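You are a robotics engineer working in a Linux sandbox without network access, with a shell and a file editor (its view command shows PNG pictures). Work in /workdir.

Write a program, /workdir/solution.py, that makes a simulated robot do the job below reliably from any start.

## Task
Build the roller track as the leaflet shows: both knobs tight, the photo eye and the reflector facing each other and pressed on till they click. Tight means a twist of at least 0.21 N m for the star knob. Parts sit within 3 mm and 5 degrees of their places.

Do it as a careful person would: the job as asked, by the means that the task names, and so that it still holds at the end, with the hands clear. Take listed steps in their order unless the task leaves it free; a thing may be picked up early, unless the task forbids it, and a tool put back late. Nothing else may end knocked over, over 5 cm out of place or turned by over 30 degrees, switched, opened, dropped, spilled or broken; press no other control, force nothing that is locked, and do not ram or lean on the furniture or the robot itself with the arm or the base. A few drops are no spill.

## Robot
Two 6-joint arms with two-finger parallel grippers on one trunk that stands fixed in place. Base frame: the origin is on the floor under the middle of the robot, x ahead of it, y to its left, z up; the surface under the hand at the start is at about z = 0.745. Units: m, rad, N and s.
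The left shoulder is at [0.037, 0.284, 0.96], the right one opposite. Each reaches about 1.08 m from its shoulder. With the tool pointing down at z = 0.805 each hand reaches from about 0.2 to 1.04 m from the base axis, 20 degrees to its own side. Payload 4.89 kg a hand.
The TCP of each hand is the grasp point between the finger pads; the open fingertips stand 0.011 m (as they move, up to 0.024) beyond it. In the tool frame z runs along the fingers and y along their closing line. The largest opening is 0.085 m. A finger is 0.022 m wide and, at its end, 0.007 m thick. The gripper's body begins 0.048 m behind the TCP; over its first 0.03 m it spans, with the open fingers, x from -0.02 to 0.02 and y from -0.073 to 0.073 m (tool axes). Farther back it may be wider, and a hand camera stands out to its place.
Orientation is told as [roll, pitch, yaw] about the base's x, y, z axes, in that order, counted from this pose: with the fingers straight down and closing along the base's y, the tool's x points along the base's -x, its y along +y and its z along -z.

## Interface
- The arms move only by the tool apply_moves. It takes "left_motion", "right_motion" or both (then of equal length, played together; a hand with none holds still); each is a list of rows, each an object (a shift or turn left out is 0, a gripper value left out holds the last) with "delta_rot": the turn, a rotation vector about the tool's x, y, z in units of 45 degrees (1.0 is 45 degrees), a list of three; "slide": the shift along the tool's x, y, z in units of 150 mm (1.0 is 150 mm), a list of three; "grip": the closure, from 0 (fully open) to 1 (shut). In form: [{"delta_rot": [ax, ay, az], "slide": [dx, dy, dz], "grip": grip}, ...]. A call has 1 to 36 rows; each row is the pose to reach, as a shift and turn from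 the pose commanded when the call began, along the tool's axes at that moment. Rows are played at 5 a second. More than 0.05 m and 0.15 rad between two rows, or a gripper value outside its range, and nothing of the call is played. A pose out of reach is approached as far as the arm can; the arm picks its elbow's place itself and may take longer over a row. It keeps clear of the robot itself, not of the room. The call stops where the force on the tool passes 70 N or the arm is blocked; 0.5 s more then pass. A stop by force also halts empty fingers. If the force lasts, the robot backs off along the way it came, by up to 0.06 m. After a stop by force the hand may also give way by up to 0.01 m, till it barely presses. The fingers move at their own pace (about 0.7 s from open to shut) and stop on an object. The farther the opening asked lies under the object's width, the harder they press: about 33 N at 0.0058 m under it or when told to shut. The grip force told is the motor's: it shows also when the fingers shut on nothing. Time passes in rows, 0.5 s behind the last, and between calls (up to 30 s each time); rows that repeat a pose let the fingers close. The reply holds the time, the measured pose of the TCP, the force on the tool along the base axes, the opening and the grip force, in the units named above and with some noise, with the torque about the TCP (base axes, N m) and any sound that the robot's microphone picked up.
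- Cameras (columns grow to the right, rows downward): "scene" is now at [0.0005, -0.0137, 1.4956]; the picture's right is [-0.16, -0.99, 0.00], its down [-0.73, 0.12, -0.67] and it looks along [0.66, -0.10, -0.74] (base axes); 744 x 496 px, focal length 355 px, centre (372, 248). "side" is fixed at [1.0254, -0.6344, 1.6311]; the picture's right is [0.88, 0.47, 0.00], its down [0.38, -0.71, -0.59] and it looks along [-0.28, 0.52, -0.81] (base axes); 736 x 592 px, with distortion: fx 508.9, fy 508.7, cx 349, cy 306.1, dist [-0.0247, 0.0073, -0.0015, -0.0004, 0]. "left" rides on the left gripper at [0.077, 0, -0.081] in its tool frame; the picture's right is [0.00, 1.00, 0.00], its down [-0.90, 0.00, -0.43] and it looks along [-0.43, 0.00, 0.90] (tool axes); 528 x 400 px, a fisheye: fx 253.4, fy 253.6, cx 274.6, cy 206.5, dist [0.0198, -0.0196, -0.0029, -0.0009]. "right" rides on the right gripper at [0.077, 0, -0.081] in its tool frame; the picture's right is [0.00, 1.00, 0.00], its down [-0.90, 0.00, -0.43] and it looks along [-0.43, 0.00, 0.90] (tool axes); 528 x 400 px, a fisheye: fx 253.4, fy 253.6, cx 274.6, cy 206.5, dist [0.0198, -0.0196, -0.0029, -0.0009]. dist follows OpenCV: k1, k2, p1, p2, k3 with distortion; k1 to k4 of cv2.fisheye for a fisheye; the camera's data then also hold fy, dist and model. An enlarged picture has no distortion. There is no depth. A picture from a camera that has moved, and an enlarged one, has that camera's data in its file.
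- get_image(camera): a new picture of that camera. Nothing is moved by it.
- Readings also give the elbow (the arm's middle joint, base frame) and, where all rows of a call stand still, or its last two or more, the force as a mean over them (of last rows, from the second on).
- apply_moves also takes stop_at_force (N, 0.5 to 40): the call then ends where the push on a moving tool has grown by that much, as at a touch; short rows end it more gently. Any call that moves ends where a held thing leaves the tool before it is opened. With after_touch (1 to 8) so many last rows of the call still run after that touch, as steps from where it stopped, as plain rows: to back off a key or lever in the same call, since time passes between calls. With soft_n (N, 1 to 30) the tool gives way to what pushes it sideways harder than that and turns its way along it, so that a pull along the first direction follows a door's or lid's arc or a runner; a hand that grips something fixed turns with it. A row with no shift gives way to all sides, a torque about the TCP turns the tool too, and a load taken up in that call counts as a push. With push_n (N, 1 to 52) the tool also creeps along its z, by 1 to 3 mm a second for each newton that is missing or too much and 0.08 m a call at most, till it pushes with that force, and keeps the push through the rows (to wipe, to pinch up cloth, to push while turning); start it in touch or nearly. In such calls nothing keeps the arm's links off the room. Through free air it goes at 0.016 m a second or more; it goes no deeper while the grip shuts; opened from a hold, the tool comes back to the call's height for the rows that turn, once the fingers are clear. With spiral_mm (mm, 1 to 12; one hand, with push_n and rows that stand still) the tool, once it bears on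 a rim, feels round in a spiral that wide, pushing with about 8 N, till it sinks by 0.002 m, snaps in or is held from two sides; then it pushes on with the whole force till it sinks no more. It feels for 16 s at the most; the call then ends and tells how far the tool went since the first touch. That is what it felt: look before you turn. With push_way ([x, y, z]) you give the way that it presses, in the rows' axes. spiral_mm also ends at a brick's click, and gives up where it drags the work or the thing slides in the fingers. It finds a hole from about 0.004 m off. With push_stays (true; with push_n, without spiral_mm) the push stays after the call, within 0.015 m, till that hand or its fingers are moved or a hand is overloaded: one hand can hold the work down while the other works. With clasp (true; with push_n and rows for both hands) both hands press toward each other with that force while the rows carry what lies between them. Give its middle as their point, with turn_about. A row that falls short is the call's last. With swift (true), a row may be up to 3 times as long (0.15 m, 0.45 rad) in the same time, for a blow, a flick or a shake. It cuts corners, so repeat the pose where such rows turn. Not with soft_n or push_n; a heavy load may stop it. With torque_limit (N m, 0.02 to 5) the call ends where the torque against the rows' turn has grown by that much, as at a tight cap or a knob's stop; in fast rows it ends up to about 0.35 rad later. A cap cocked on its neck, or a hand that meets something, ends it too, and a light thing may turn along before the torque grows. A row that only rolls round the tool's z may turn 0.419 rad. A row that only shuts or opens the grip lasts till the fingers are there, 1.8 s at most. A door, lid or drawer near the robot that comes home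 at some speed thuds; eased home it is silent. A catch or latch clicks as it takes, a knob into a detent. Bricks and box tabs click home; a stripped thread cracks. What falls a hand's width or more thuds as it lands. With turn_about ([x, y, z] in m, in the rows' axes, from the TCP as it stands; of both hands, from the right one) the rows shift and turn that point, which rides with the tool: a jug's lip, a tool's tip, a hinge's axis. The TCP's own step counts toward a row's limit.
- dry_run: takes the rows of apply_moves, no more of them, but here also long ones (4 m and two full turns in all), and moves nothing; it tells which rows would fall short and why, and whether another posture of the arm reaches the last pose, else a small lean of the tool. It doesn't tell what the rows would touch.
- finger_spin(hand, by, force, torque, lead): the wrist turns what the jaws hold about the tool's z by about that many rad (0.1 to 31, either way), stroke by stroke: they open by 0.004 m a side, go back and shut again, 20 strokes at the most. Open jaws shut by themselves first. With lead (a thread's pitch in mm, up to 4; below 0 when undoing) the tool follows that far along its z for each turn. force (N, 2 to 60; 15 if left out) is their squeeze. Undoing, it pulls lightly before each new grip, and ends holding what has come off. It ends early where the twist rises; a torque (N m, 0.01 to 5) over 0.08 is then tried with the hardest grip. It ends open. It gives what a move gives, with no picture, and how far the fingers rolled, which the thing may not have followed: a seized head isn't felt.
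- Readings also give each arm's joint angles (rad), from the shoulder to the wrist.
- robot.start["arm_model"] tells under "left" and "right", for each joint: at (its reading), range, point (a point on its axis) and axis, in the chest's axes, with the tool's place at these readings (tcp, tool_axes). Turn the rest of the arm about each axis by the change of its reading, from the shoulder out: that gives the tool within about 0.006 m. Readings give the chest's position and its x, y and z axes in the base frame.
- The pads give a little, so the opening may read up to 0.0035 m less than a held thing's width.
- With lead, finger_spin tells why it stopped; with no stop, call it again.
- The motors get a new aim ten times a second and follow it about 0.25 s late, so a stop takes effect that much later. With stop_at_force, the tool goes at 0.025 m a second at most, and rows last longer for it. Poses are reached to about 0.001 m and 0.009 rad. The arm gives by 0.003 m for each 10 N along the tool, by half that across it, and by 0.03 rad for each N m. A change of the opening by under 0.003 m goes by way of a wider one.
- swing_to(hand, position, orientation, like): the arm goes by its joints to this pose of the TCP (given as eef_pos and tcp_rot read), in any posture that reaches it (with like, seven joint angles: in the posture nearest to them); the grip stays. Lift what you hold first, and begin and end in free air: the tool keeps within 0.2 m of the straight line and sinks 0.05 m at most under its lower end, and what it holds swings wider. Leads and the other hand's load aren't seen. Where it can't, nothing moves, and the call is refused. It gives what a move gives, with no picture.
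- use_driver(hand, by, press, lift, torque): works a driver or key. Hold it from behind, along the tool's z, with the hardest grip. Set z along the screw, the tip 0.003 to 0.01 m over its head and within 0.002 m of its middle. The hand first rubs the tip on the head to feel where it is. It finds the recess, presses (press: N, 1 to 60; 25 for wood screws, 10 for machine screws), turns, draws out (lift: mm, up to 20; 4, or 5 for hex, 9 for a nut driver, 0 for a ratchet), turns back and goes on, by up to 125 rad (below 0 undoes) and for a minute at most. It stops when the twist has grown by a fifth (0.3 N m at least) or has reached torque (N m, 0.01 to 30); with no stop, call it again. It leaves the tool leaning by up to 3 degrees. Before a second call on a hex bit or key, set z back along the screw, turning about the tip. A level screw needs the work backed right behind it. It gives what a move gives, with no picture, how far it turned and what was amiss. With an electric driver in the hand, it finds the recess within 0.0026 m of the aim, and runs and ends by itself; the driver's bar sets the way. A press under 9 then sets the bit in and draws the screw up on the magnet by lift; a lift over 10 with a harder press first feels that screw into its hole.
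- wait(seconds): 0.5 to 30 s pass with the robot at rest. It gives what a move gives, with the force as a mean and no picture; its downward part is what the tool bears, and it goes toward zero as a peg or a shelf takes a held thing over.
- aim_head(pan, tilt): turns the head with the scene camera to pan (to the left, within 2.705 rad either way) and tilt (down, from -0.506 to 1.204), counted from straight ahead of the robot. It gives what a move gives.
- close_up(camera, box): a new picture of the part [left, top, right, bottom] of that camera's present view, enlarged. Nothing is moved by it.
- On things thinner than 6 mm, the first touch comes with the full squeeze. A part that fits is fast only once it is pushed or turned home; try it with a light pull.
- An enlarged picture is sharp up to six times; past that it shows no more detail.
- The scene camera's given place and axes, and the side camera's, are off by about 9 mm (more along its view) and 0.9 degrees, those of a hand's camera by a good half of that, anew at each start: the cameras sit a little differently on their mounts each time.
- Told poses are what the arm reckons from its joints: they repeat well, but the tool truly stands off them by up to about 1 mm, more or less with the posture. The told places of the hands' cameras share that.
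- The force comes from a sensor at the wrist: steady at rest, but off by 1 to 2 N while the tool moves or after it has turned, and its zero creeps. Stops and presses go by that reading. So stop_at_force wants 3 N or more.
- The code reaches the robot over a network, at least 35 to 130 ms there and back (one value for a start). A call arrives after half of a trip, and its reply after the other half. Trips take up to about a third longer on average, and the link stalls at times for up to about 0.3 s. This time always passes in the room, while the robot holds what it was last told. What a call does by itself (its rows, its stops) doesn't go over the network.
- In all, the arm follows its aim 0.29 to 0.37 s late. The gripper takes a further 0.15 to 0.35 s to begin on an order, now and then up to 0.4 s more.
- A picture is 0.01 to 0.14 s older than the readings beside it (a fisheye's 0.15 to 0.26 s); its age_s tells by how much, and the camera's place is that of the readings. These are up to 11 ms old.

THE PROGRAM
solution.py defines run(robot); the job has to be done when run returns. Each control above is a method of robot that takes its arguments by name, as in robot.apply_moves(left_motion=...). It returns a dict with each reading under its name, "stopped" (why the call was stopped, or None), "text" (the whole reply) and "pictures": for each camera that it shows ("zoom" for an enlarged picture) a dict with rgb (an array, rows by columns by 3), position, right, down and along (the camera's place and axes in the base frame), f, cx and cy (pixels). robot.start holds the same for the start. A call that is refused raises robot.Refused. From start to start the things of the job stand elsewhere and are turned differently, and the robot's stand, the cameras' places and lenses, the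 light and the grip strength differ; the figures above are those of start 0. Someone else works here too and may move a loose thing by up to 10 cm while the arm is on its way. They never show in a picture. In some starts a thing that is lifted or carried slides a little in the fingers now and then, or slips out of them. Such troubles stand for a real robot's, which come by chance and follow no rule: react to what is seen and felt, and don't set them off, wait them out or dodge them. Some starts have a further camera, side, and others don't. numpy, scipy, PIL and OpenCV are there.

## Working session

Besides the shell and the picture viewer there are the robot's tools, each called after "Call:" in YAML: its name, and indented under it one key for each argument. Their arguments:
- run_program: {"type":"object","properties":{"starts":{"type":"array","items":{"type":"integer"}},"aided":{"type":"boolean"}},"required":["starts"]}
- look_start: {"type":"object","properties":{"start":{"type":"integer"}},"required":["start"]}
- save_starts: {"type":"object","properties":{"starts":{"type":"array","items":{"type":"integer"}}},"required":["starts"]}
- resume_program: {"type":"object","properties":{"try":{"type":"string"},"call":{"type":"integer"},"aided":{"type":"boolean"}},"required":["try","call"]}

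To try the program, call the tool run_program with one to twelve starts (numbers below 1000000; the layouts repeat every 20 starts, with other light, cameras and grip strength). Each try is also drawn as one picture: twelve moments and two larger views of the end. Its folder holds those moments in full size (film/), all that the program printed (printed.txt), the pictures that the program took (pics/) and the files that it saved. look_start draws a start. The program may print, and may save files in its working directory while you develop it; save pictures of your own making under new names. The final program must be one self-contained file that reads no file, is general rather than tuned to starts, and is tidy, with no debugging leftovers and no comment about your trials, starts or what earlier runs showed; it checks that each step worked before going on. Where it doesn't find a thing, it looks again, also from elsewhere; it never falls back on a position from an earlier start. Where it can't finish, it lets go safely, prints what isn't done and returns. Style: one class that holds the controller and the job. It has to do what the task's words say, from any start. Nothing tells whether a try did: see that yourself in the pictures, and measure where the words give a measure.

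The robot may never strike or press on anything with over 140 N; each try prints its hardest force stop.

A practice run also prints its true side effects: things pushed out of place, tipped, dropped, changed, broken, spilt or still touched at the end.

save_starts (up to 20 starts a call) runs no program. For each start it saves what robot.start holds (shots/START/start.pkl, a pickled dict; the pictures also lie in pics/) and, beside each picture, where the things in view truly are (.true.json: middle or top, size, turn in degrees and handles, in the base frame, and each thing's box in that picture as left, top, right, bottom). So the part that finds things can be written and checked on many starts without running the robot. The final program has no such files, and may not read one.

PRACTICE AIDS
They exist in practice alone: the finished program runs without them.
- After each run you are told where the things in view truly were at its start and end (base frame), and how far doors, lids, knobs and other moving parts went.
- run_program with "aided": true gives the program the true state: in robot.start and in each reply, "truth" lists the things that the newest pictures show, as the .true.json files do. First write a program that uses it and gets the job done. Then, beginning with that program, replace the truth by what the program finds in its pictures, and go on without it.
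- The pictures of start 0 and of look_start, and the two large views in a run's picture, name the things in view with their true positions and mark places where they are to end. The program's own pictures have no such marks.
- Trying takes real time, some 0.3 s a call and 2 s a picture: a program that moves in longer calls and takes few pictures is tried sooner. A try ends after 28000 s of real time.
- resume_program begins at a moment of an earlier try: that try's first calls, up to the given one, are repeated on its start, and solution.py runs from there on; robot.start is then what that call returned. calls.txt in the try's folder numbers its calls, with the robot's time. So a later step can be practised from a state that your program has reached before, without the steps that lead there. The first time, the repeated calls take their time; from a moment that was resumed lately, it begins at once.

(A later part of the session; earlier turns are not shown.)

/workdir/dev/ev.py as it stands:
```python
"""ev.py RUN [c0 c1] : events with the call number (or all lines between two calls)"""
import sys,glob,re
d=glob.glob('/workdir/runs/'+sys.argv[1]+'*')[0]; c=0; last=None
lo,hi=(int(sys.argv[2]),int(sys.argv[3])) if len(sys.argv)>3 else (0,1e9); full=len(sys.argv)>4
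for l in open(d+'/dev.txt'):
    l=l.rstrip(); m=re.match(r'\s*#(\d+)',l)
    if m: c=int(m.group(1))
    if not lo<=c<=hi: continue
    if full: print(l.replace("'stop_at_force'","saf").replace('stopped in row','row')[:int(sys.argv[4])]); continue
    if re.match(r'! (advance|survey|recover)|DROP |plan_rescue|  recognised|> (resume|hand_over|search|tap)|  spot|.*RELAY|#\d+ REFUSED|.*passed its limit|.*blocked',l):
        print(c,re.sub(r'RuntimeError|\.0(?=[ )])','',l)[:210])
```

```bash
cd /workdir; python3 dev/ev.py 026_start101; python3 dev/ev.py 026_start106; for r in 101 106; do grep -B7 -m3 "^! advance.*fell short" runs/026_start$r/dev.txt | cut -c1-260; done
```

```text
49   recognised reflector cpu 31 ('(956.6 273 744.7)(-1.04 0.08 37.05)', 'up', '(-0.01 -0.02 1.00)', 'e0.70 c0.94 m1.16 n1161') TRUE (957 275 760) yaw 127 tilt 0
54 ! advance ('a move fell short')
80 ! advance ('a move fell short')
197 ! advance ('it slipped out of the fingers')
229   recognised roller cpu 10 ('(813 167.7 759.1)(4.04 -3.99 96.89)', 'up', '(0.09 -0.00 1.00)', 'e0.55 c0.99 m0.90 n940') TRUE (812 168 760) yaw 7 tilt 5
171 ! advance ('a move fell short')
277 ! advance ('the knob does not get fast')
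296 > search  knob 1 t=1001
305   recognised knob cpu 2 None TRUE (566 206 771) yaw -146 tilt 180
314   recognised knob cpu 2 None TRUE (566 206 771) yaw -146 tilt 180
323   recognised knob cpu 17 ('(566 205.8 779.9)(156.74 88.33 -0.20)', 'up', '(-0.00 0.00 -1.00)', 'e0.60 c0.87 m0.98 n1228') TRUE (566 206 771) yaw -146 tilt 180
332   recognised knob cpu 13 ('(565.9 205.9 779.5)(165.92 69.49 -0.77)', 'up', '(-0.01 -0.00 -1.00)', 'e0.56 c0.91 m0.97 n1107') TRUE (566 206 771) yaw -146 tilt 180
332 plan_rescue knob left (580.2 220.4 787.1)(47.01 -112.11 27.30) w30 o35 c0.57 up [ 1.  0. -0.]  onward
336 ! advance ('the fingers met something')
355 > search  knob 1 t=1240
365   recognised knob cpu 17 ('(565.9 205.8 779.7)(177.54 27.90 0.31)', 'up', '(0.00 0.01 -1.00)', 'e0.59 c0.91 m0.96 n1224') TRUE (566 206 771) yaw -146 tilt 180
374   recognised knob cpu 12 ('(566.1 206 779.8)(172.93 48.58 0.50)', 'up', '(0.00 0.01 -1.00)', 'e0.57 c0.87 m0.96 n1156') TRUE (566 206 771) yaw -146 tilt 180
374 plan_rescue knob left (555.5 223.3 783.3)(117.77 -66.27 68.77) w30 o44 c1.32 up [ 0. -1. -0.]  onward
379   spot (360 0 760.2)(-90.00 -0.00 -0.00) cpu 5
380 ! advance ('it slipped out of the fingers')
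410   recognised knob cpu 13 ('(363.7 -0.8 762.7)(-90.44 1.74 5.14)', 'up', '(-0.08 -1.00 -0.01)', 'e0.64 c0.95 m0.98 n1162') TRUE (364 8 761) yaw -178 tilt 90
410 plan_rescue knob right (363.9 19 774.8)(108.13 114.62 -34.06) w30 o44 c-1.41 up [ 0. -0.  1.]  onward
417   spot (390 0 745)(-0.00 -0.00 -135.00) cpu 3
431   recognised knob cpu 10 ('(393.4 -2.7 746.9)(0.54 -1.17 29.33)', 'up', '(0.02 0.00 1.00)', 'e0.66 c0.85 m1.01 n1040') TRUE (393 -2 753) yaw 31 tilt 0
> approach frame t=166
plan frame left (667.6 -247.2 745.0)(-0.01 0.01 -0.32) (0.0 0.0 38.1)(180.00 -0.00 0.00) o30 c-0.24 
  #51 l   (786.2 -61.4 244.7) F(0.2 3.0 -0.5) T(-0.45 0.06 0.02) o30.4 g0 
  #52 l   (664.1 -242.2 179.0) F(1.4 6.5 -2.4) T(-0.95 0.28 0.06) o30.4 g0 
  #53 l   (662.0 -242.2 177.9) F(1.3 5.8 -2.7) T(-0.86 0.28 0.05) o30.4 g0 
  #54 l   (662.0 -242.2 177.9) F(1.3 5.8 -2.5) T(-0.86 0.27 0.06) o30.4 g0 
! approach RuntimeError('a move fell short')
! advance RuntimeError('a move fell short')
--
plan frame left (667.8 -247.2 745.0)(0.00 0.02 -0.31) (0.0 0.0 38.1)(0.00 180.00 0.00) o30 c-0.14 
  #76 r   (400.2 -780.2 404.8) F(-0.9 0.1 -0.2) T(-0.01 -0.09 -0.01) o85.2 g0 
  #77 l   (745.9 -90.5 204.7) F(-0.5 -0.2 -0.2) T(0.01 -0.04 -0.01) o30.0 g0 
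  #78 l   (663.4 -242.5 178.6) F(-0.4 0.6 0.0) T(-0.08 -0.04 -0.02) o30.0 g0 
  #79 l   (662.3 -241.3 178.4) F(-0.6 0.2 -0.3) T(-0.03 -0.07 0.01) o30.0 g0 
  #80 l   (662.3 -241.4 178.4) F(-0.4 0.5 -0.2) T(-0.07 -0.05 0.01) o30.0 g0 
! approach RuntimeError('a move fell short')
! advance RuntimeError('a move fell short')
> advance rail t=499
> approach rail t=499
plan rail left (693.8 -259.0 745.0)(-0.02 -0.00 -0.31) (-42.0 0.0 29.6)(0.00 180.00 0.00) o30 c-0.09 
  #169 l   (650.7 -257.2 169.3) F(0.5 0.0 -0.3) T(-0.04 0.10 0.00) o29.5 g0 
  #170 l   (649.1 -256.0 169.3) F(0.8 -0.1 -0.3) T(0.00 0.15 0.00) o29.5 g0 
  #171 l   (649.1 -256.0 169.4) F(0.8 0.0 -0.2) T(-0.03 0.13 -0.01) o29.5 g0 
! approach RuntimeError('a move fell short')
! advance RuntimeError('a move fell short')
```

```bash
cd /workdir; wc -l src/*; ls runs | tail -20
```

```text
   80 src/10_head.py
  211 src/20_geometry.py
  170 src/30_arm.py
  207 src/40_vision.py
  330 src/50_find.py
  415 src/60_job.py
 1413 total
023_start92
023_start93
023_start94
023_start95
023_start96
023_start97
024_start97
025_start112
025_start115
025_start116
025_start117
025_start98
025_start99
026_start100
026_start101
026_start103
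026_start106
026_start109
026_start110
026_start118
```

```bash
cd /workdir; cat src/10_head.py src/20_geometry.py src/30_arm.py
```

```text
"""Builds the roller track: side frames, rollers, end stop, guide rails, knobs, photo eye, reflector.

Everything is found with the hand cameras. Each part has a model of convex solids that is fitted to the
pictures: on the table before it is gripped, in the fingers before it is set down, and in its place after.
Poses are 4 x 4 matrices; a part's origin is the middle of its underside, or of a roller's axis.
"""
import re
from collections import Counter
from itertools import combinations, product
from types import SimpleNamespace as Record

import cv2
import numpy as np
from scipy import ndimage
from scipy.optimize import least_squares
from scipy.spatial import ConvexHull
from scipy.spatial.transform import Rotation

MM = 0.001
TABLE = 0.745
SIDE = {"left": 1, "right": -1}
ARM_BASE, STRETCH = (0.06, 0.42, 0.96), (0.17, 0.808)
# The room that the wrist needs round its last joint, its middle one, the link after that, and its first joint.
WRIST_RADII = (0.062, 0.08, 0.08, 0.095)
DOWN = np.diag([-1.0, 1.0, -1.0, 1.0])
CAMERA_PLACE, CAMERA_TILT = (0.077, 0.0, -0.081), 0.4445
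FAR_BOX, LONG_BOX = [125, 2, 425, 260], [215, 2, 335, 365]
NEAR_BOX, CLOSE_BOX = [215, 70, 335, 350], [190, 115, 360, 295]
LOOK_DISTANCE, HOVER = 0.42, 0.09

# The bed's frame has x along the flow arrow; sizes in mm.
POST_X, POST_Y = 128, 46
NOTCHES = (-105, -63, -21, 21, 63, 105)
BARS = ("frame", "rail")
BED_TOP, FRAME_TOP, RAIL_TOP, STUD_TOP, POST_TOP = 18, 52, 70, 77.2, 86

# The choices for gripping each part (mm, in its frame): the ways across it (turn in degrees, width, and where the
# middle of that width lies on x), the fingertips' heights, and the shifts toward the camera's side.
# A rail is held off its middle, so that the camera sees its hole.
GRIPS = {"frame": ([(0, 16, 0)], (14, 20, 25), (0, -7, 7)),
         "rail": ([(0, 16, 0)], (5.5, 8), (42, 30, 54)),
         "roller": ([(0, 24, 0)], (-8, -5, -3), (0, -8, 8, -16, 16, -24, 24, -32, 32)),
         "stop": ([(0, 20, 0)], (30, 35), (0, -8, 8, -16, 16)),
         "knob": ([(turn, 32, 0) for turn in range(0, 180, 30)], (4.5,), (0,)),
         "eye": ([(0, 22, 0), (90, 27, 2.5)], (10, 15), (0,)),
         "reflector": ([(0, 22, 0), (90, 25, 1.5)], (10, 15), (0,))}
# The choices for how much wider than the part the fingers open (mm, with a cost), and for the tool's lean (rad).
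SPARES, LEANS, RELAY_COST = ((14, 0), (8, 0.15), (5, 0.35)), ((0,), (-0.44, -0.22, 0.22, 0.44)), 1.5
KNOB_TWIST, KNOB_PITCH = 0.3, 1.0
# How high over its seat a part is held while the camera looks, where it first meets the track, and below which
# height the track guides it (mm).
SEATS = {"frame": (82, 68, 54), "rail": (48, 34, 20), "roller": (32, 14, 3), "stop": (48, 34, 3),
         "knob": (45, 7, 8.5), "eye": (55, 16, 12), "reflector": (55, 16, 12)}
# The shifts (x and y in mm, yaw in rad) with which a part that has caught feels for its way.
NUDGES = ((0, 0, 0), (0, 1, 0), (0, -1, 0), (1, 0, 0), (-1, 0, 0), (0, 0, 0.008), (0, 0, -0.008),
          (2, 0, 0), (-2, 0, 0), (0, 2, 0), (0, -2, 0))
# A small part is tipped over by gripping it at one of these leans (rad) and setting it down at the other.
TIPPING = (-np.pi / 6, np.pi / 3)
# Where a long part passes from hand to hand, and how far the left hand then points to the right (rad).
MEETING, MEETING_YAW = (0.72, 0.0, 1.04), 0.54

# The map of the table: x and y limits and the side of a cell.
MAP_X, MAP_Y, CELL = (0.12, 1.16), (-0.8, 0.8), 0.002
# Where the left hand looks from (the right one opposite), and the shifts (x, y, yaw) for further looks.
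SURVEY = ((0.5, 0.44), (0.82, 0.44), (0.77, 0.13), (0.5, 0.12))
SURVEY_SHIFTS = ((0, 0, 0), (-0.03, 0.05, -0.2), (-0.05, -0.03, 0.2))
# A leaflet's profile behind its lower edge (mm).
LEAFLET = ((0, 0), (150, 270), (200, 270), (200, 0))
# How each thing shows on the map: its colour, and its length, width and height (mm).
LOOKS = {"bed": ("track", 300, 130, 18), "cradle": ("grey", 112, 250, 8), "frame": ("light", 280, 16, 30),
         "rail": ("green", 280, 16, 16), "roller": ("blue", 72, 24, 15), "stop": ("yellow", 73, 18, 45),
         "knob": ("black", 27, 27, 14), "eye": ("orange", 22, 22, 26), "reflector": ("pale", 22, 22, 28)}
# The other colours that may be taken for a colour.
ALIKE = {"light": ("grey",), "pale": ("light", "grey", "red"), "black": ("dark", "grey"),
         "orange": ("yellow", "red"), "yellow": ("orange",)}
# What a step may end with: a check that failed, or a sum over something that the pictures did not show.
TROUBLES = (RuntimeError, ValueError, LookupError, ArithmeticError, cv2.error)


class RollerTrack:
    # ------------------------------------------------------------------ poses and solids

    @staticmethod
    def pose(shift=(0, 0, 0), turn=(0, 0, 0)):
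        shift = np.asarray(shift, float)
        matrix = np.zeros(shift.shape[:-1] + (4, 4))
        matrix[..., :3, :3] = Rotation.from_rotvec(turn).as_matrix()
        matrix[..., :3, 3], matrix[..., 3, 3] = shift, 1
        return matrix

    def at(self, x=0, y=0, z=0, yaw=0):
        """A pose from a shift in mm and a turn about z."""
        return self.pose(np.array([x, y, z]) * MM, (0, 0, yaw))

    def level(self, pose):
        """A pose without its tilt."""
        return self.pose(pose[:3, 3], (0, 0, np.arctan2(pose[1, 0], pose[0, 0])))

    def resting(self, pose):
        """A pose set flat on the table."""
        return self.level(self.raised(pose, TABLE - pose[2, 3]))

    def lowest(self, kind, pose):
        """How high over the table a part's lowest point is."""
        return self.carry(pose, self.shapes[kind].corners)[:, 2].min() - TABLE

    @staticmethod
    def carry(pose, points):
        return points @ np.swapaxes(pose[..., :3, :3], -1, -2) + pose[..., None, :3, 3]

    @staticmethod
    def apart(one, other):
        """The distance and the angle between two poses."""
        step = np.linalg.inv(one) @ other
        return np.linalg.norm(step[:3, 3]), Rotation.from_matrix(step[:3, :3]).magnitude()

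    @staticmethod
    def solid(corners, colour=None):
        corners = np.array(corners, float) * MM
        planes = ConvexHull(corners).equations
        first = np.unique(planes.round(6) + 0.0, axis=0, return_index=True)[1]
        return Record(corners=corners, planes=planes[first], colour=colour)

    def block(self, x, y, z, colour=None):
        """A box; each side is given by its two limits, or by one number for plus and minus."""
        return self.solid(list(product(*[(-s, s) if np.isscalar(s) else s for s in (x, y, z)])), colour)

    def rod(self, axis, middle, rings, colour=None, sides=24):
        """A round solid along an axis, from its rings (place on the axis, radius)."""
        angles = np.linspace(0, 2 * np.pi, sides, endpoint=False)
        circle = np.c_[np.cos(angles), np.sin(angles)] * 1.005
        return self.solid(np.vstack([np.insert(middle + radius * circle, axis, place, axis=1)
                                     for place, radius in rings]), colour)

    def shape(self, solids, marks=(), spacing=1.5):
        """A model: points along the solids' edges and the marks' outlines, and coloured points on the faces."""
        lines, skin, colours = [], [], []
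        for solid in solids:
            on = np.abs(solid.corners @ solid.planes[:, :3].T + solid.planes[:, 3]) < 1e-7
            for i, j in combinations(range(len(solid.planes)), 2):
                ends = solid.corners[on[:, i] & on[:, j]]
                if len(ends) == 2:
                    lines.append((*ends, solid.planes[i, :3], solid.planes[j, :3]))
            for face, plane in zip(on.T, solid.planes) if solid.colour else ():
                corners = solid.corners[face]
                middle, area = corners.mean(0), np.prod(np.linalg.svd(corners - corners.mean(0))[1][:2])
                for k in range(int(np.clip(area / (3 * spacing * MM) ** 2, 1, 40))):
                    share = 0.9 * np.sqrt((k * 0.618 + 0.5) % 1)
                    skin.append([middle + share * (corners[k % len(corners)] - middle), plane[:3]])
                    colours.append(solid.colour)
        for outline in marks:
            outline = np.array(outline, float) * MM
            up = np.array([0, 0, 1.0 if outline[0, 2] else -1.0])
            lines += [(start, end, up, up) for start, end in zip(outline, np.roll(outline, 1, axis=0))]
        edges = []
        for start, end, one, other in lines:
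            length = np.linalg.norm(end - start)
            count = max(1, round(length / (spacing * MM)))
            edges += [[start + (end - start) * (k + 0.5) / count, (end - start) / length, one, other]
                      for k in range(count)]
        edges = np.array(edges)
        aside = (edges[:, 2] - edges[:, 3]) * 0.1 * MM
        flush = self.inside(solids, edges[:, 0] + aside) | self.inside(solids, edges[:, 0] - aside)
        flush &= np.abs(aside).any(axis=1)
        corners = np.vstack([solid.corners for solid in solids])
        return Record(solids=solids, edges=edges[~flush], skin=np.array(skin).reshape(-1, 2, 3),
                      colours=np.array(colours), corners=corners, middle=(corners.min(0) + corners.max(0)) / 2)

    def joined(self, parts):
        """One model from several (kind, pose)."""
        def moved(rows, pose):
            return rows @ pose[:3, :3].T + np.eye(rows.shape[1], 1) * pose[:3, 3]

        parts = [(self.shapes[kind], pose) for kind, pose in parts]
        solids = [Record(corners=self.carry(pose, solid.corners), planes=solid.planes @ np.linalg.inv(pose),
                         colour=solid.colour) for shape, pose in parts for solid in shape.solids]
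        return Record(solids=solids, middle=parts[0][0].middle,
                      edges=np.vstack([moved(shape.edges, pose) for shape, pose in parts]),
                      skin=np.vstack([moved(shape.skin, pose) for shape, pose in parts]),
                      colours=np.concatenate([shape.colours for shape, _ in parts]))

    @staticmethod
    def inside(solids, points):
        return np.any([(points @ s.planes[:, :3].T + s.planes[:, 3]).max(1) < -1e-6 for s in solids], axis=0)

    def make_shapes(self):
        def ring(x, y, z, radius):
            return [(x + radius * np.cos(a), y + radius * np.sin(a), z) for a in np.arange(16) * np.pi / 8]

        def tooth(low, high, chamfers):
            profile = [(low, 24), (high, 24), (low, 32.5), (high, 32.5),
                       (low + 1.5 * chamfers[0], 34), (high - 1.5 * chamfers[1], 34)]
            profile = [p for k, p in enumerate(profile) if k not in (2, 3) or chamfers[k - 2]]
            return self.solid([(x, y, z) for x, z in profile for y in (-8, 8)], "light")

        posts = [self.rod(2, (-POST_X, y), ((BED_TOP, 2.85), (POST_TOP - 4.5, 2.85), (POST_TOP, 1.3)))
                 for y in (-POST_Y, POST_Y)]
        studs = [self.rod(2, (POST_X, y), ((BED_TOP, 2.9), (STUD_TOP - 1, 2.9), (STUD_TOP, 2.3)))
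                 for y in (-POST_Y, POST_Y)]
        arrow = [(x, y, BED_TOP) for x, y in (
            (-23.5, 1.6), (52, 1.6), (52, 10.5), (70.5, 0), (52, -10.5), (52, -1.6), (-23.5, -1.6))]
        limits = [-140] + [n + s for n in NOTCHES for s in (-4.4, 4.4)] + [140]
        teeth = [tooth(limits[2 * k], limits[2 * k + 1], (k > 0, k < 6)) for k in range(7)]
        ledges = [self.block((x - 5, x + 5), 125, (4, 14)) for x in (-47, 47)]
        pegs = [self.block((x - 5, x + 5), (y - 2.4, y + 2.4), (14, 20))
                for x in (-47, 47) for y in np.add.outer(np.arange(-2, 3) * 52, (-7.3, 7.3)).ravel()]
        # A knob's brass ring and a reflector's hole alone tell which side is up, so they count three times.
        brass, hole = [ring(0, 0, z, 4.35) for z in (0, 16)] * 3, [ring(0, 0, 0, 3.7)] * 3
        return {
            "bed": self.shape([self.block(149.8, 64.8, (0, BED_TOP), "dark")] + posts + studs, [arrow], 3),
            "frame": self.shape([self.block(140, 8, (0, 24), "light")] + teeth,
                                [ring(x, 0, z, 3.7) for x in (-POST_X, POST_X) for z in (0, 34)], 2.5),
            "rail": self.shape([self.block(140, 8, (0, 18), "green")],
                               [ring(x, 0, z, 3.7) for x in (-POST_X, POST_X) for z in (0, 18)], 2.5),
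            "roller": self.shape([self.rod(0, (0, 0), ((-36, 12), (36, 12)), "blue"),
                                  self.rod(0, (0, 0), ((-52, 4), (52, 4)))]),
            "stop": self.shape([self.block(36.3, 8, (0, 52), "yellow"), self.block(52, 3.9, (24, 32)),
                                self.block(30, 10, (41, 51))]),
            "knob": self.shape([self.rod(2, (0, 0), ((4, 15.1), (16, 15.1)), "black"),
                                self.rod(2, (0, 0), ((0, 4.3), (4, 4.3)), sides=8)], brass, 1),
            "eye": self.shape([self.block(10.8, 10.8, (0, 30), "orange"),
                               self.rod(0, (0, 17.3), ((11, 8.2), (16, 8.2)))],
                              [[(1.7, -4.2, 30), (9, 0, 30), (1.7, 4.2, 30)], ring(0, 0, 0, 3.7)], 1),
            "reflector": self.shape([self.block(10.9, 10.9, (0, 30), "light"),
                                     self.block((11, 14), 10, (1, 29), "red")], hole, 1),
            "cradle": self.shape([self.block(56, 125, (0, 4), "grey")] + ledges + pegs, spacing=4),
        }

    @staticmethod
    def askew(kind, up):
        """By what angle a part is off standing, given which way is up in its own frame."""
        return np.arccos(np.clip({"roller": np.hypot(up[1], up[2]), "rail": abs(up[2])}.get(kind, up[2]), -1, 1))

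    def lie(self, up):
        """The quarter turns that lay a frame's z nearest to a direction."""
        return max(self.quarters, key=lambda turn: turn[:3, 2] @ up + 1e-3 * np.trace(turn))

    def attitudes(self, kind, rough=False):
        """The quarter turns that give a part all its looks, or roughly all its outlines; a bar keeps its direction."""
        found = {}
        for turn in sorted(self.quarters, key=lambda turn: -np.trace(turn)):
            x, _, z = (abs(turn) if rough and kind != "frame" else turn)[:3, :3].T
            looks = {"roller": [abs(x)], "knob": [z], "rail": [abs(z)], "frame": [z], "stop": [abs(x), z]}
            if x[0] or kind not in BARS:
                found.setdefault(tuple(np.ravel(looks.get(kind, [x, z]))), turn)
        return list(found.values())

    def turns(self, kind):
        """The turns about its z that leave a part looking the same."""
        count = {"knob": 6, "eye": 1, "reflector": 1}.get(kind, 2)
        return [self.at(yaw=2 * np.pi * k / count) for k in range(count)]

    @staticmethod
    def fingertip(opening):
        """How far the fingertips stand beyond the TCP."""
        return np.sqrt(0.057 ** 2 - (opening / 2 - 0.0056) ** 2) - 0.0328

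    def gripper(self, opening):
        """The solids of a hand in its tool frame: body, wrist, camera, and each finger's pad, back and links."""
        gap, tip = opening / 2 / MM, self.fingertip(opening) / MM
        knuckle = 65 + gap / 5
        solids = [self.block(20, 44, (-78, -51)), self.rod(2, (0, 0), ((-240, 44), (-70, 44)), sides=8),
                  self.block((55, 100), 22, (-125, -62))]
        outlines = ((11, ((gap, tip), (gap + 7, tip), (gap + 7, tip - 37), (gap, tip - 37))),
                    (7.5, ((gap + 6, tip - 4), (gap + 10.5, tip - 4), (gap + 13, tip - 9), (gap + 13, tip - 40),
                           (gap + 6, tip - 40))),
                    (19, ((gap - 0.5, tip - 41), (gap + 13, tip - 41), (20, -78), (5, -78))),
                    (14, ((gap + 10, tip - 36), (gap + 31, tip - 39), (knuckle, -62), (knuckle, -78), (30, -78))))
        return solids + [self.solid([(x, side * y, z) for x in (-half, half) for y, z in outline])
                         for half, outline in outlines for side in (-1, 1)]

    def hand_points(self, opening):
        """Points all over a hand, in its tool frame."""
        key, share = round(opening, 3), np.linspace(0, 1, 5)[:, None]
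        if key not in self.hands:
            points = [one + share * (other - one) for solid in self.gripper(key)
                      for one, other in combinations(solid.corners, 2)]
            self.hands[key] = np.unique(np.vstack(points).round(4), axis=0)
        return self.hands[key]

    def clearance(self, points, obstacles, limit=0.02):
        """How far each set of points stays from the obstacles (solids, pose) as it comes down from above."""
        gaps = np.full(points.shape[:-1], limit)
        for solids, pose in obstacles:
            corners = self.carry(pose, np.vstack([solid.corners for solid in solids]))
            near = np.all((points > corners.min(0) - (limit, limit, 1)) & (points < corners.max(0) + limit), axis=-1)
            for solid in solids if near.any() else ():
                planes = solid.planes @ np.linalg.inv(pose)
                planes = planes[planes[:, 2] > -0.2]
                gaps[near] = np.minimum(gaps[near], (points[near] @ planes[:, :3].T + planes[:, 3]).max(1))
        return gaps.min(-1, initial=limit)

    # ------------------------------------------------------------------ arms

    def __init__(self, robot):
        self.robot, self.reading = robot, robot.start
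        self.aim = {hand: self.tool(hand) for hand in SIDE}
        self.told_mount = self.pose(CAMERA_PLACE, (0, -CAMERA_TILT, 0)) @ self.at(yaw=np.pi / 2)
        self.mount = {hand: self.told_mount for hand in SIDE}
        self.shapes, self.hands, self.table_tint = self.make_shapes(), {}, {}
        self.grid = np.dstack(np.meshgrid(np.arange(*MAP_X, CELL), np.arange(*MAP_Y, CELL)))
        self.quarters = self.pose(np.zeros((24, 3)), Rotation.create_group("O").as_rotvec()).round()
        self.steps, self.holds = self.make_steps(), dict.fromkeys(SIDE)
        self.hand = self.table = self.bed = self.attempt = self.trail = None
        self.room, self.foreign, self.clutter, self.loose, self.failures, self.sounds = [], [], [], [], [], []
        self.surveys = 0

    @property
    def held(self):
        return self.holds.get(self.hand)

    def tool(self, hand):
        pose = self.pose(self.reading[hand + "_eef_pos"])
        pose[:3, :3] = Rotation.from_euler("xyz", self.reading[hand + "_tcp_rot"]).as_matrix()
        return pose @ DOWN

    def down(self, x, y, z, yaw):
        return self.pose((x, y, z), (0, 0, yaw)) @ DOWN

    def raised(self, pose, height):
        return self.pose((0, 0, height)) @ pose

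    @staticmethod
    def wrist(hand, tools):
        """The middles of the wrist's three joints, from the tool back, and the shoulder's turn, for tool poses."""
        last = tools[..., :3, 3] - 0.242 * tools[..., :3, 2]
        x, y = last[..., 0] - ARM_BASE[0], last[..., 1] - ARM_BASE[1] * SIDE[hand]
        turn = np.arctan2(y, x) + SIDE[hand] * np.arcsin(np.minimum(1, 0.134 / np.hypot(x, y)))
        across = np.stack([-np.sin(turn), np.cos(turn), 0 * turn], axis=-1)
        out = np.cross(tools[..., :3, 2], across)
        middle = last - 0.1 * out / np.linalg.norm(out, axis=-1, keepdims=True)
        return last, middle, middle + 0.134 * SIDE[hand] * across, turn

    def posture(self, hand, tools):
        """The arm's stretch, the turn of its shoulder and the roll of its wrist for tool poses."""
        last, middle, first, turn = self.wrist(hand, tools)
        x, y, _ = np.einsum("...i,...ij->j...", middle - last, tools[..., :3, :3])
        return np.linalg.norm(first - np.multiply(ARM_BASE, (1, SIDE[hand], 1)), axis=-1), turn, np.arctan2(y, x)

    def reaches(self, hand, tools):
        stretch, _, roll = self.posture(hand, tools)
        from_other = np.hypot(tools[..., 0, 3] - ARM_BASE[0], tools[..., 1, 3] + ARM_BASE[1] * SIDE[hand])
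        return (stretch > STRETCH[0]) & (stretch < STRETCH[1]) & (np.abs(roll) < 2.9) & (from_other > 0.36)

    def leeway(self, hand, tools, points, obstacles):
        """How far the wrist and some points of the tool's frame stay from the obstacles at each tool pose."""
        last, middle, first, _ = self.wrist(hand, tools)
        joints = np.stack([last, middle, (middle + first) / 2, first], axis=-2)
        gaps = np.minimum(self.clearance(joints[..., None, :], obstacles, 0.12), joints[..., 2] - TABLE) - WRIST_RADII
        return np.minimum(gaps.min(-1), self.clearance(self.carry(tools, points), obstacles))

    def play(self, way, opening=None, **options):
        """Takes the working hand through a list of poses; tells whether that ran without a stop."""
        hand = self.hand
        for first in range(0, len(way), 36):
            part = np.array(way[first:first + 36])
            rows = [{"slide": (step[:3, 3] / 0.15).tolist(),
                     "delta_rot": (Rotation.from_matrix(step[:3, :3]).as_rotvec() / (np.pi / 4)).tolist()}
                    for step in np.linalg.inv(self.aim[hand]) @ part]
            for row in rows if opening is not None else ():
                row["grip"] = float(np.clip(1 - opening / 0.085, 0, 1))
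            self.reading = self.robot.apply_moves(**{hand + "_motion": rows}, **options)
            start, self.aim[hand], tool = self.aim[hand], part[-1], self.tool(hand)
            self.sounds += re.findall("snap|click|pop", str(self.reading.get("heard")))
            distance, angle = self.apart(part[-1], tool)
            stopped = self.reading["stopped"] or distance > 0.02 or angle > 0.08
            if stopped:
                run = part[-1, :3, 3] - start[:3, 3]
                share = (tool[:3, 3] - start[:3, 3]) @ run / (run @ run + 1e-12)
                touched = "as much as was asked" in self.reading["text"]
                self.aim[hand] = self.pose(run * share) @ start if touched else tool
            if self.held:
                self.trail = tool[:2, 3]
            if self.held and self.reading[hand + "_opening"] < self.held.width - 7 * MM:
                self.holds[hand] = None
                raise RuntimeError("it slipped out of the fingers")
            if stopped:
                return False
        return True

    def line(self, start, goal, step=0.04):
        """Poses from one to the other that start and end gently, bend round the arm's base and stay within reach."""
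        turn = sum(self.posture(self.hand, goal)[1:]) - sum(self.posture(self.hand, start)[1:])
        rest = Rotation.from_matrix((self.at(yaw=-turn) @ goal)[:3, :3] @ start[:3, :3].T).as_rotvec()
        base = complex(ARM_BASE[0], ARM_BASE[1] * SIDE[self.hand])
        near, far = (complex(*pose[:2, 3]) - base for pose in (start, goal))
        length = np.linalg.norm(goal[:3, 3] - start[:3, 3]) + 0.2 * np.linalg.norm(rest)
        count = int(np.pi / 2 * max(length / step, (abs(turn) + np.linalg.norm(rest)) / 0.14) * 1.05) + 1
        shares = (1 - np.cos(np.arange(1, count + 1) * np.pi / count)) / 2
        way = np.array([self.at(yaw=turn * share) @ self.pose(turn=rest * share) @ start for share in shares])
        radii = abs(near) + shares * (abs(far) - abs(near))
        for _ in range(4):
            spots = base + radii * np.exp(1j * (np.angle(near) + shares * np.angle(far / near)))
            way[:, :3, 3] = np.c_[spots.real, spots.imag, start[2, 3] + shares * (goal[2, 3] - start[2, 3])]
            radii -= np.maximum(self.posture(self.hand, way)[0] - STRETCH[1] - 4 * MM, 0)
        return list(way)

    def move(self, *goals, opening=None):
        """Moves through free air by way of the given poses, and makes sure that the hand has arrived."""
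        hand, way = self.hand, [self.aim[self.hand]]
        for goal in goals:
            way += self.line(way[-1], goal)
        for _ in range(3):
            if not self.play(way[1:] + way[-1:] * 2, opening):
                break
            miss = self.tool(hand)[:3, 3] - goal[:3, 3]
            twist = Rotation.from_matrix(self.tool(hand)[:3, :3] @ goal[:3, :3].T).as_rotvec()
            miss, twist = miss - miss.clip(-0.6 * MM, 0.6 * MM), twist - twist.clip(-0.006, 0.006)
            self.aim[hand] = self.pose(turn=twist) @ goal
            self.aim[hand][:3, 3] = goal[:3, 3] + miss
            if np.linalg.norm(miss) < 0.7 * MM and np.linalg.norm(twist) < 0.004:
                return
            way = [self.aim[hand]] + self.line(self.aim[hand], goal)
        if self.reading["stopped"] or self.apart(self.tool(hand), goal)[0] > 3 * MM:
            raise RuntimeError("a move fell short")

    def obstacles(self, without=()):
        things = [thing for thing in self.loose if all(thing is not other for other in without)]
        found = self.room + self.clutter + [(self.shapes[thing.kind].solids, thing.pose) for thing in things]
        return found if self.bed is None else found + [(self.track().solids, self.bed)]

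    def track(self):
        return self.joined([("bed", np.eye(4))] + [(step.kind, step.place) for step in self.steps if step.done])

    def travel(self, goal, opening=None):
        """Goes up, across above everything in the way, and down to a pose."""
        points = self.hand_points(opening or self.reading[self.hand + "_opening"])[::3]
        if self.held:
            points = np.vstack([points, self.carry(self.held.pose, self.shapes[self.held.kind].edges[::2, 0])])
        start = self.aim[self.hand]
        ends, obstacles = [start, goal], self.obstacles()
        for height in np.arange(min(start[2, 3], goal[2, 3]), 1.2, 0.015):
            lifted = [self.raised(pose, max(0, height - pose[2, 3])) for pose in (start, goal)]
            ends = [new if self.reaches(self.hand, new) else old for new, old in zip(lifted, ends)]
            if height > max(start[2, 3], goal[2, 3]) - 0.015:
                way = np.array(ends + self.line(*ends, step=0.015))
                high = self.carry(way, points)[..., 2].min() > TABLE + 0.02
                if high and self.leeway(self.hand, way, points, obstacles).min() > 0.011:
                    break
        self.move(*ends, goal, opening=opening)

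    def feel(self, goal, force, step):
        """Goes straight to a pose in short steps; tells whether it got there without a touch of that force."""
        start = self.aim[self.hand]
        count = int(np.linalg.norm(goal[:3, 3] - start[:3, 3]) / step) + 1
        way = [self.pose((start[:3, 3] - goal[:3, 3]) * (1 - k / count)) @ goal for k in range(1, count + 1)]
        return self.play(way + way[-1:], stop_at_force=force)

    def grip(self, opening):
        self.play([self.aim[self.hand]] * 5, opening)

    def park(self):
        if self.hand:
            self.travel(self.down(0.4, 0.78 * SIDE[self.hand], 1.15, 0.6 * SIDE[self.hand]))
        self.hand = None

    def use(self, hand):
        """Makes a hand the working one; the other waits aside."""
        if hand != self.hand:
            self.park()
            self.hand = hand
```

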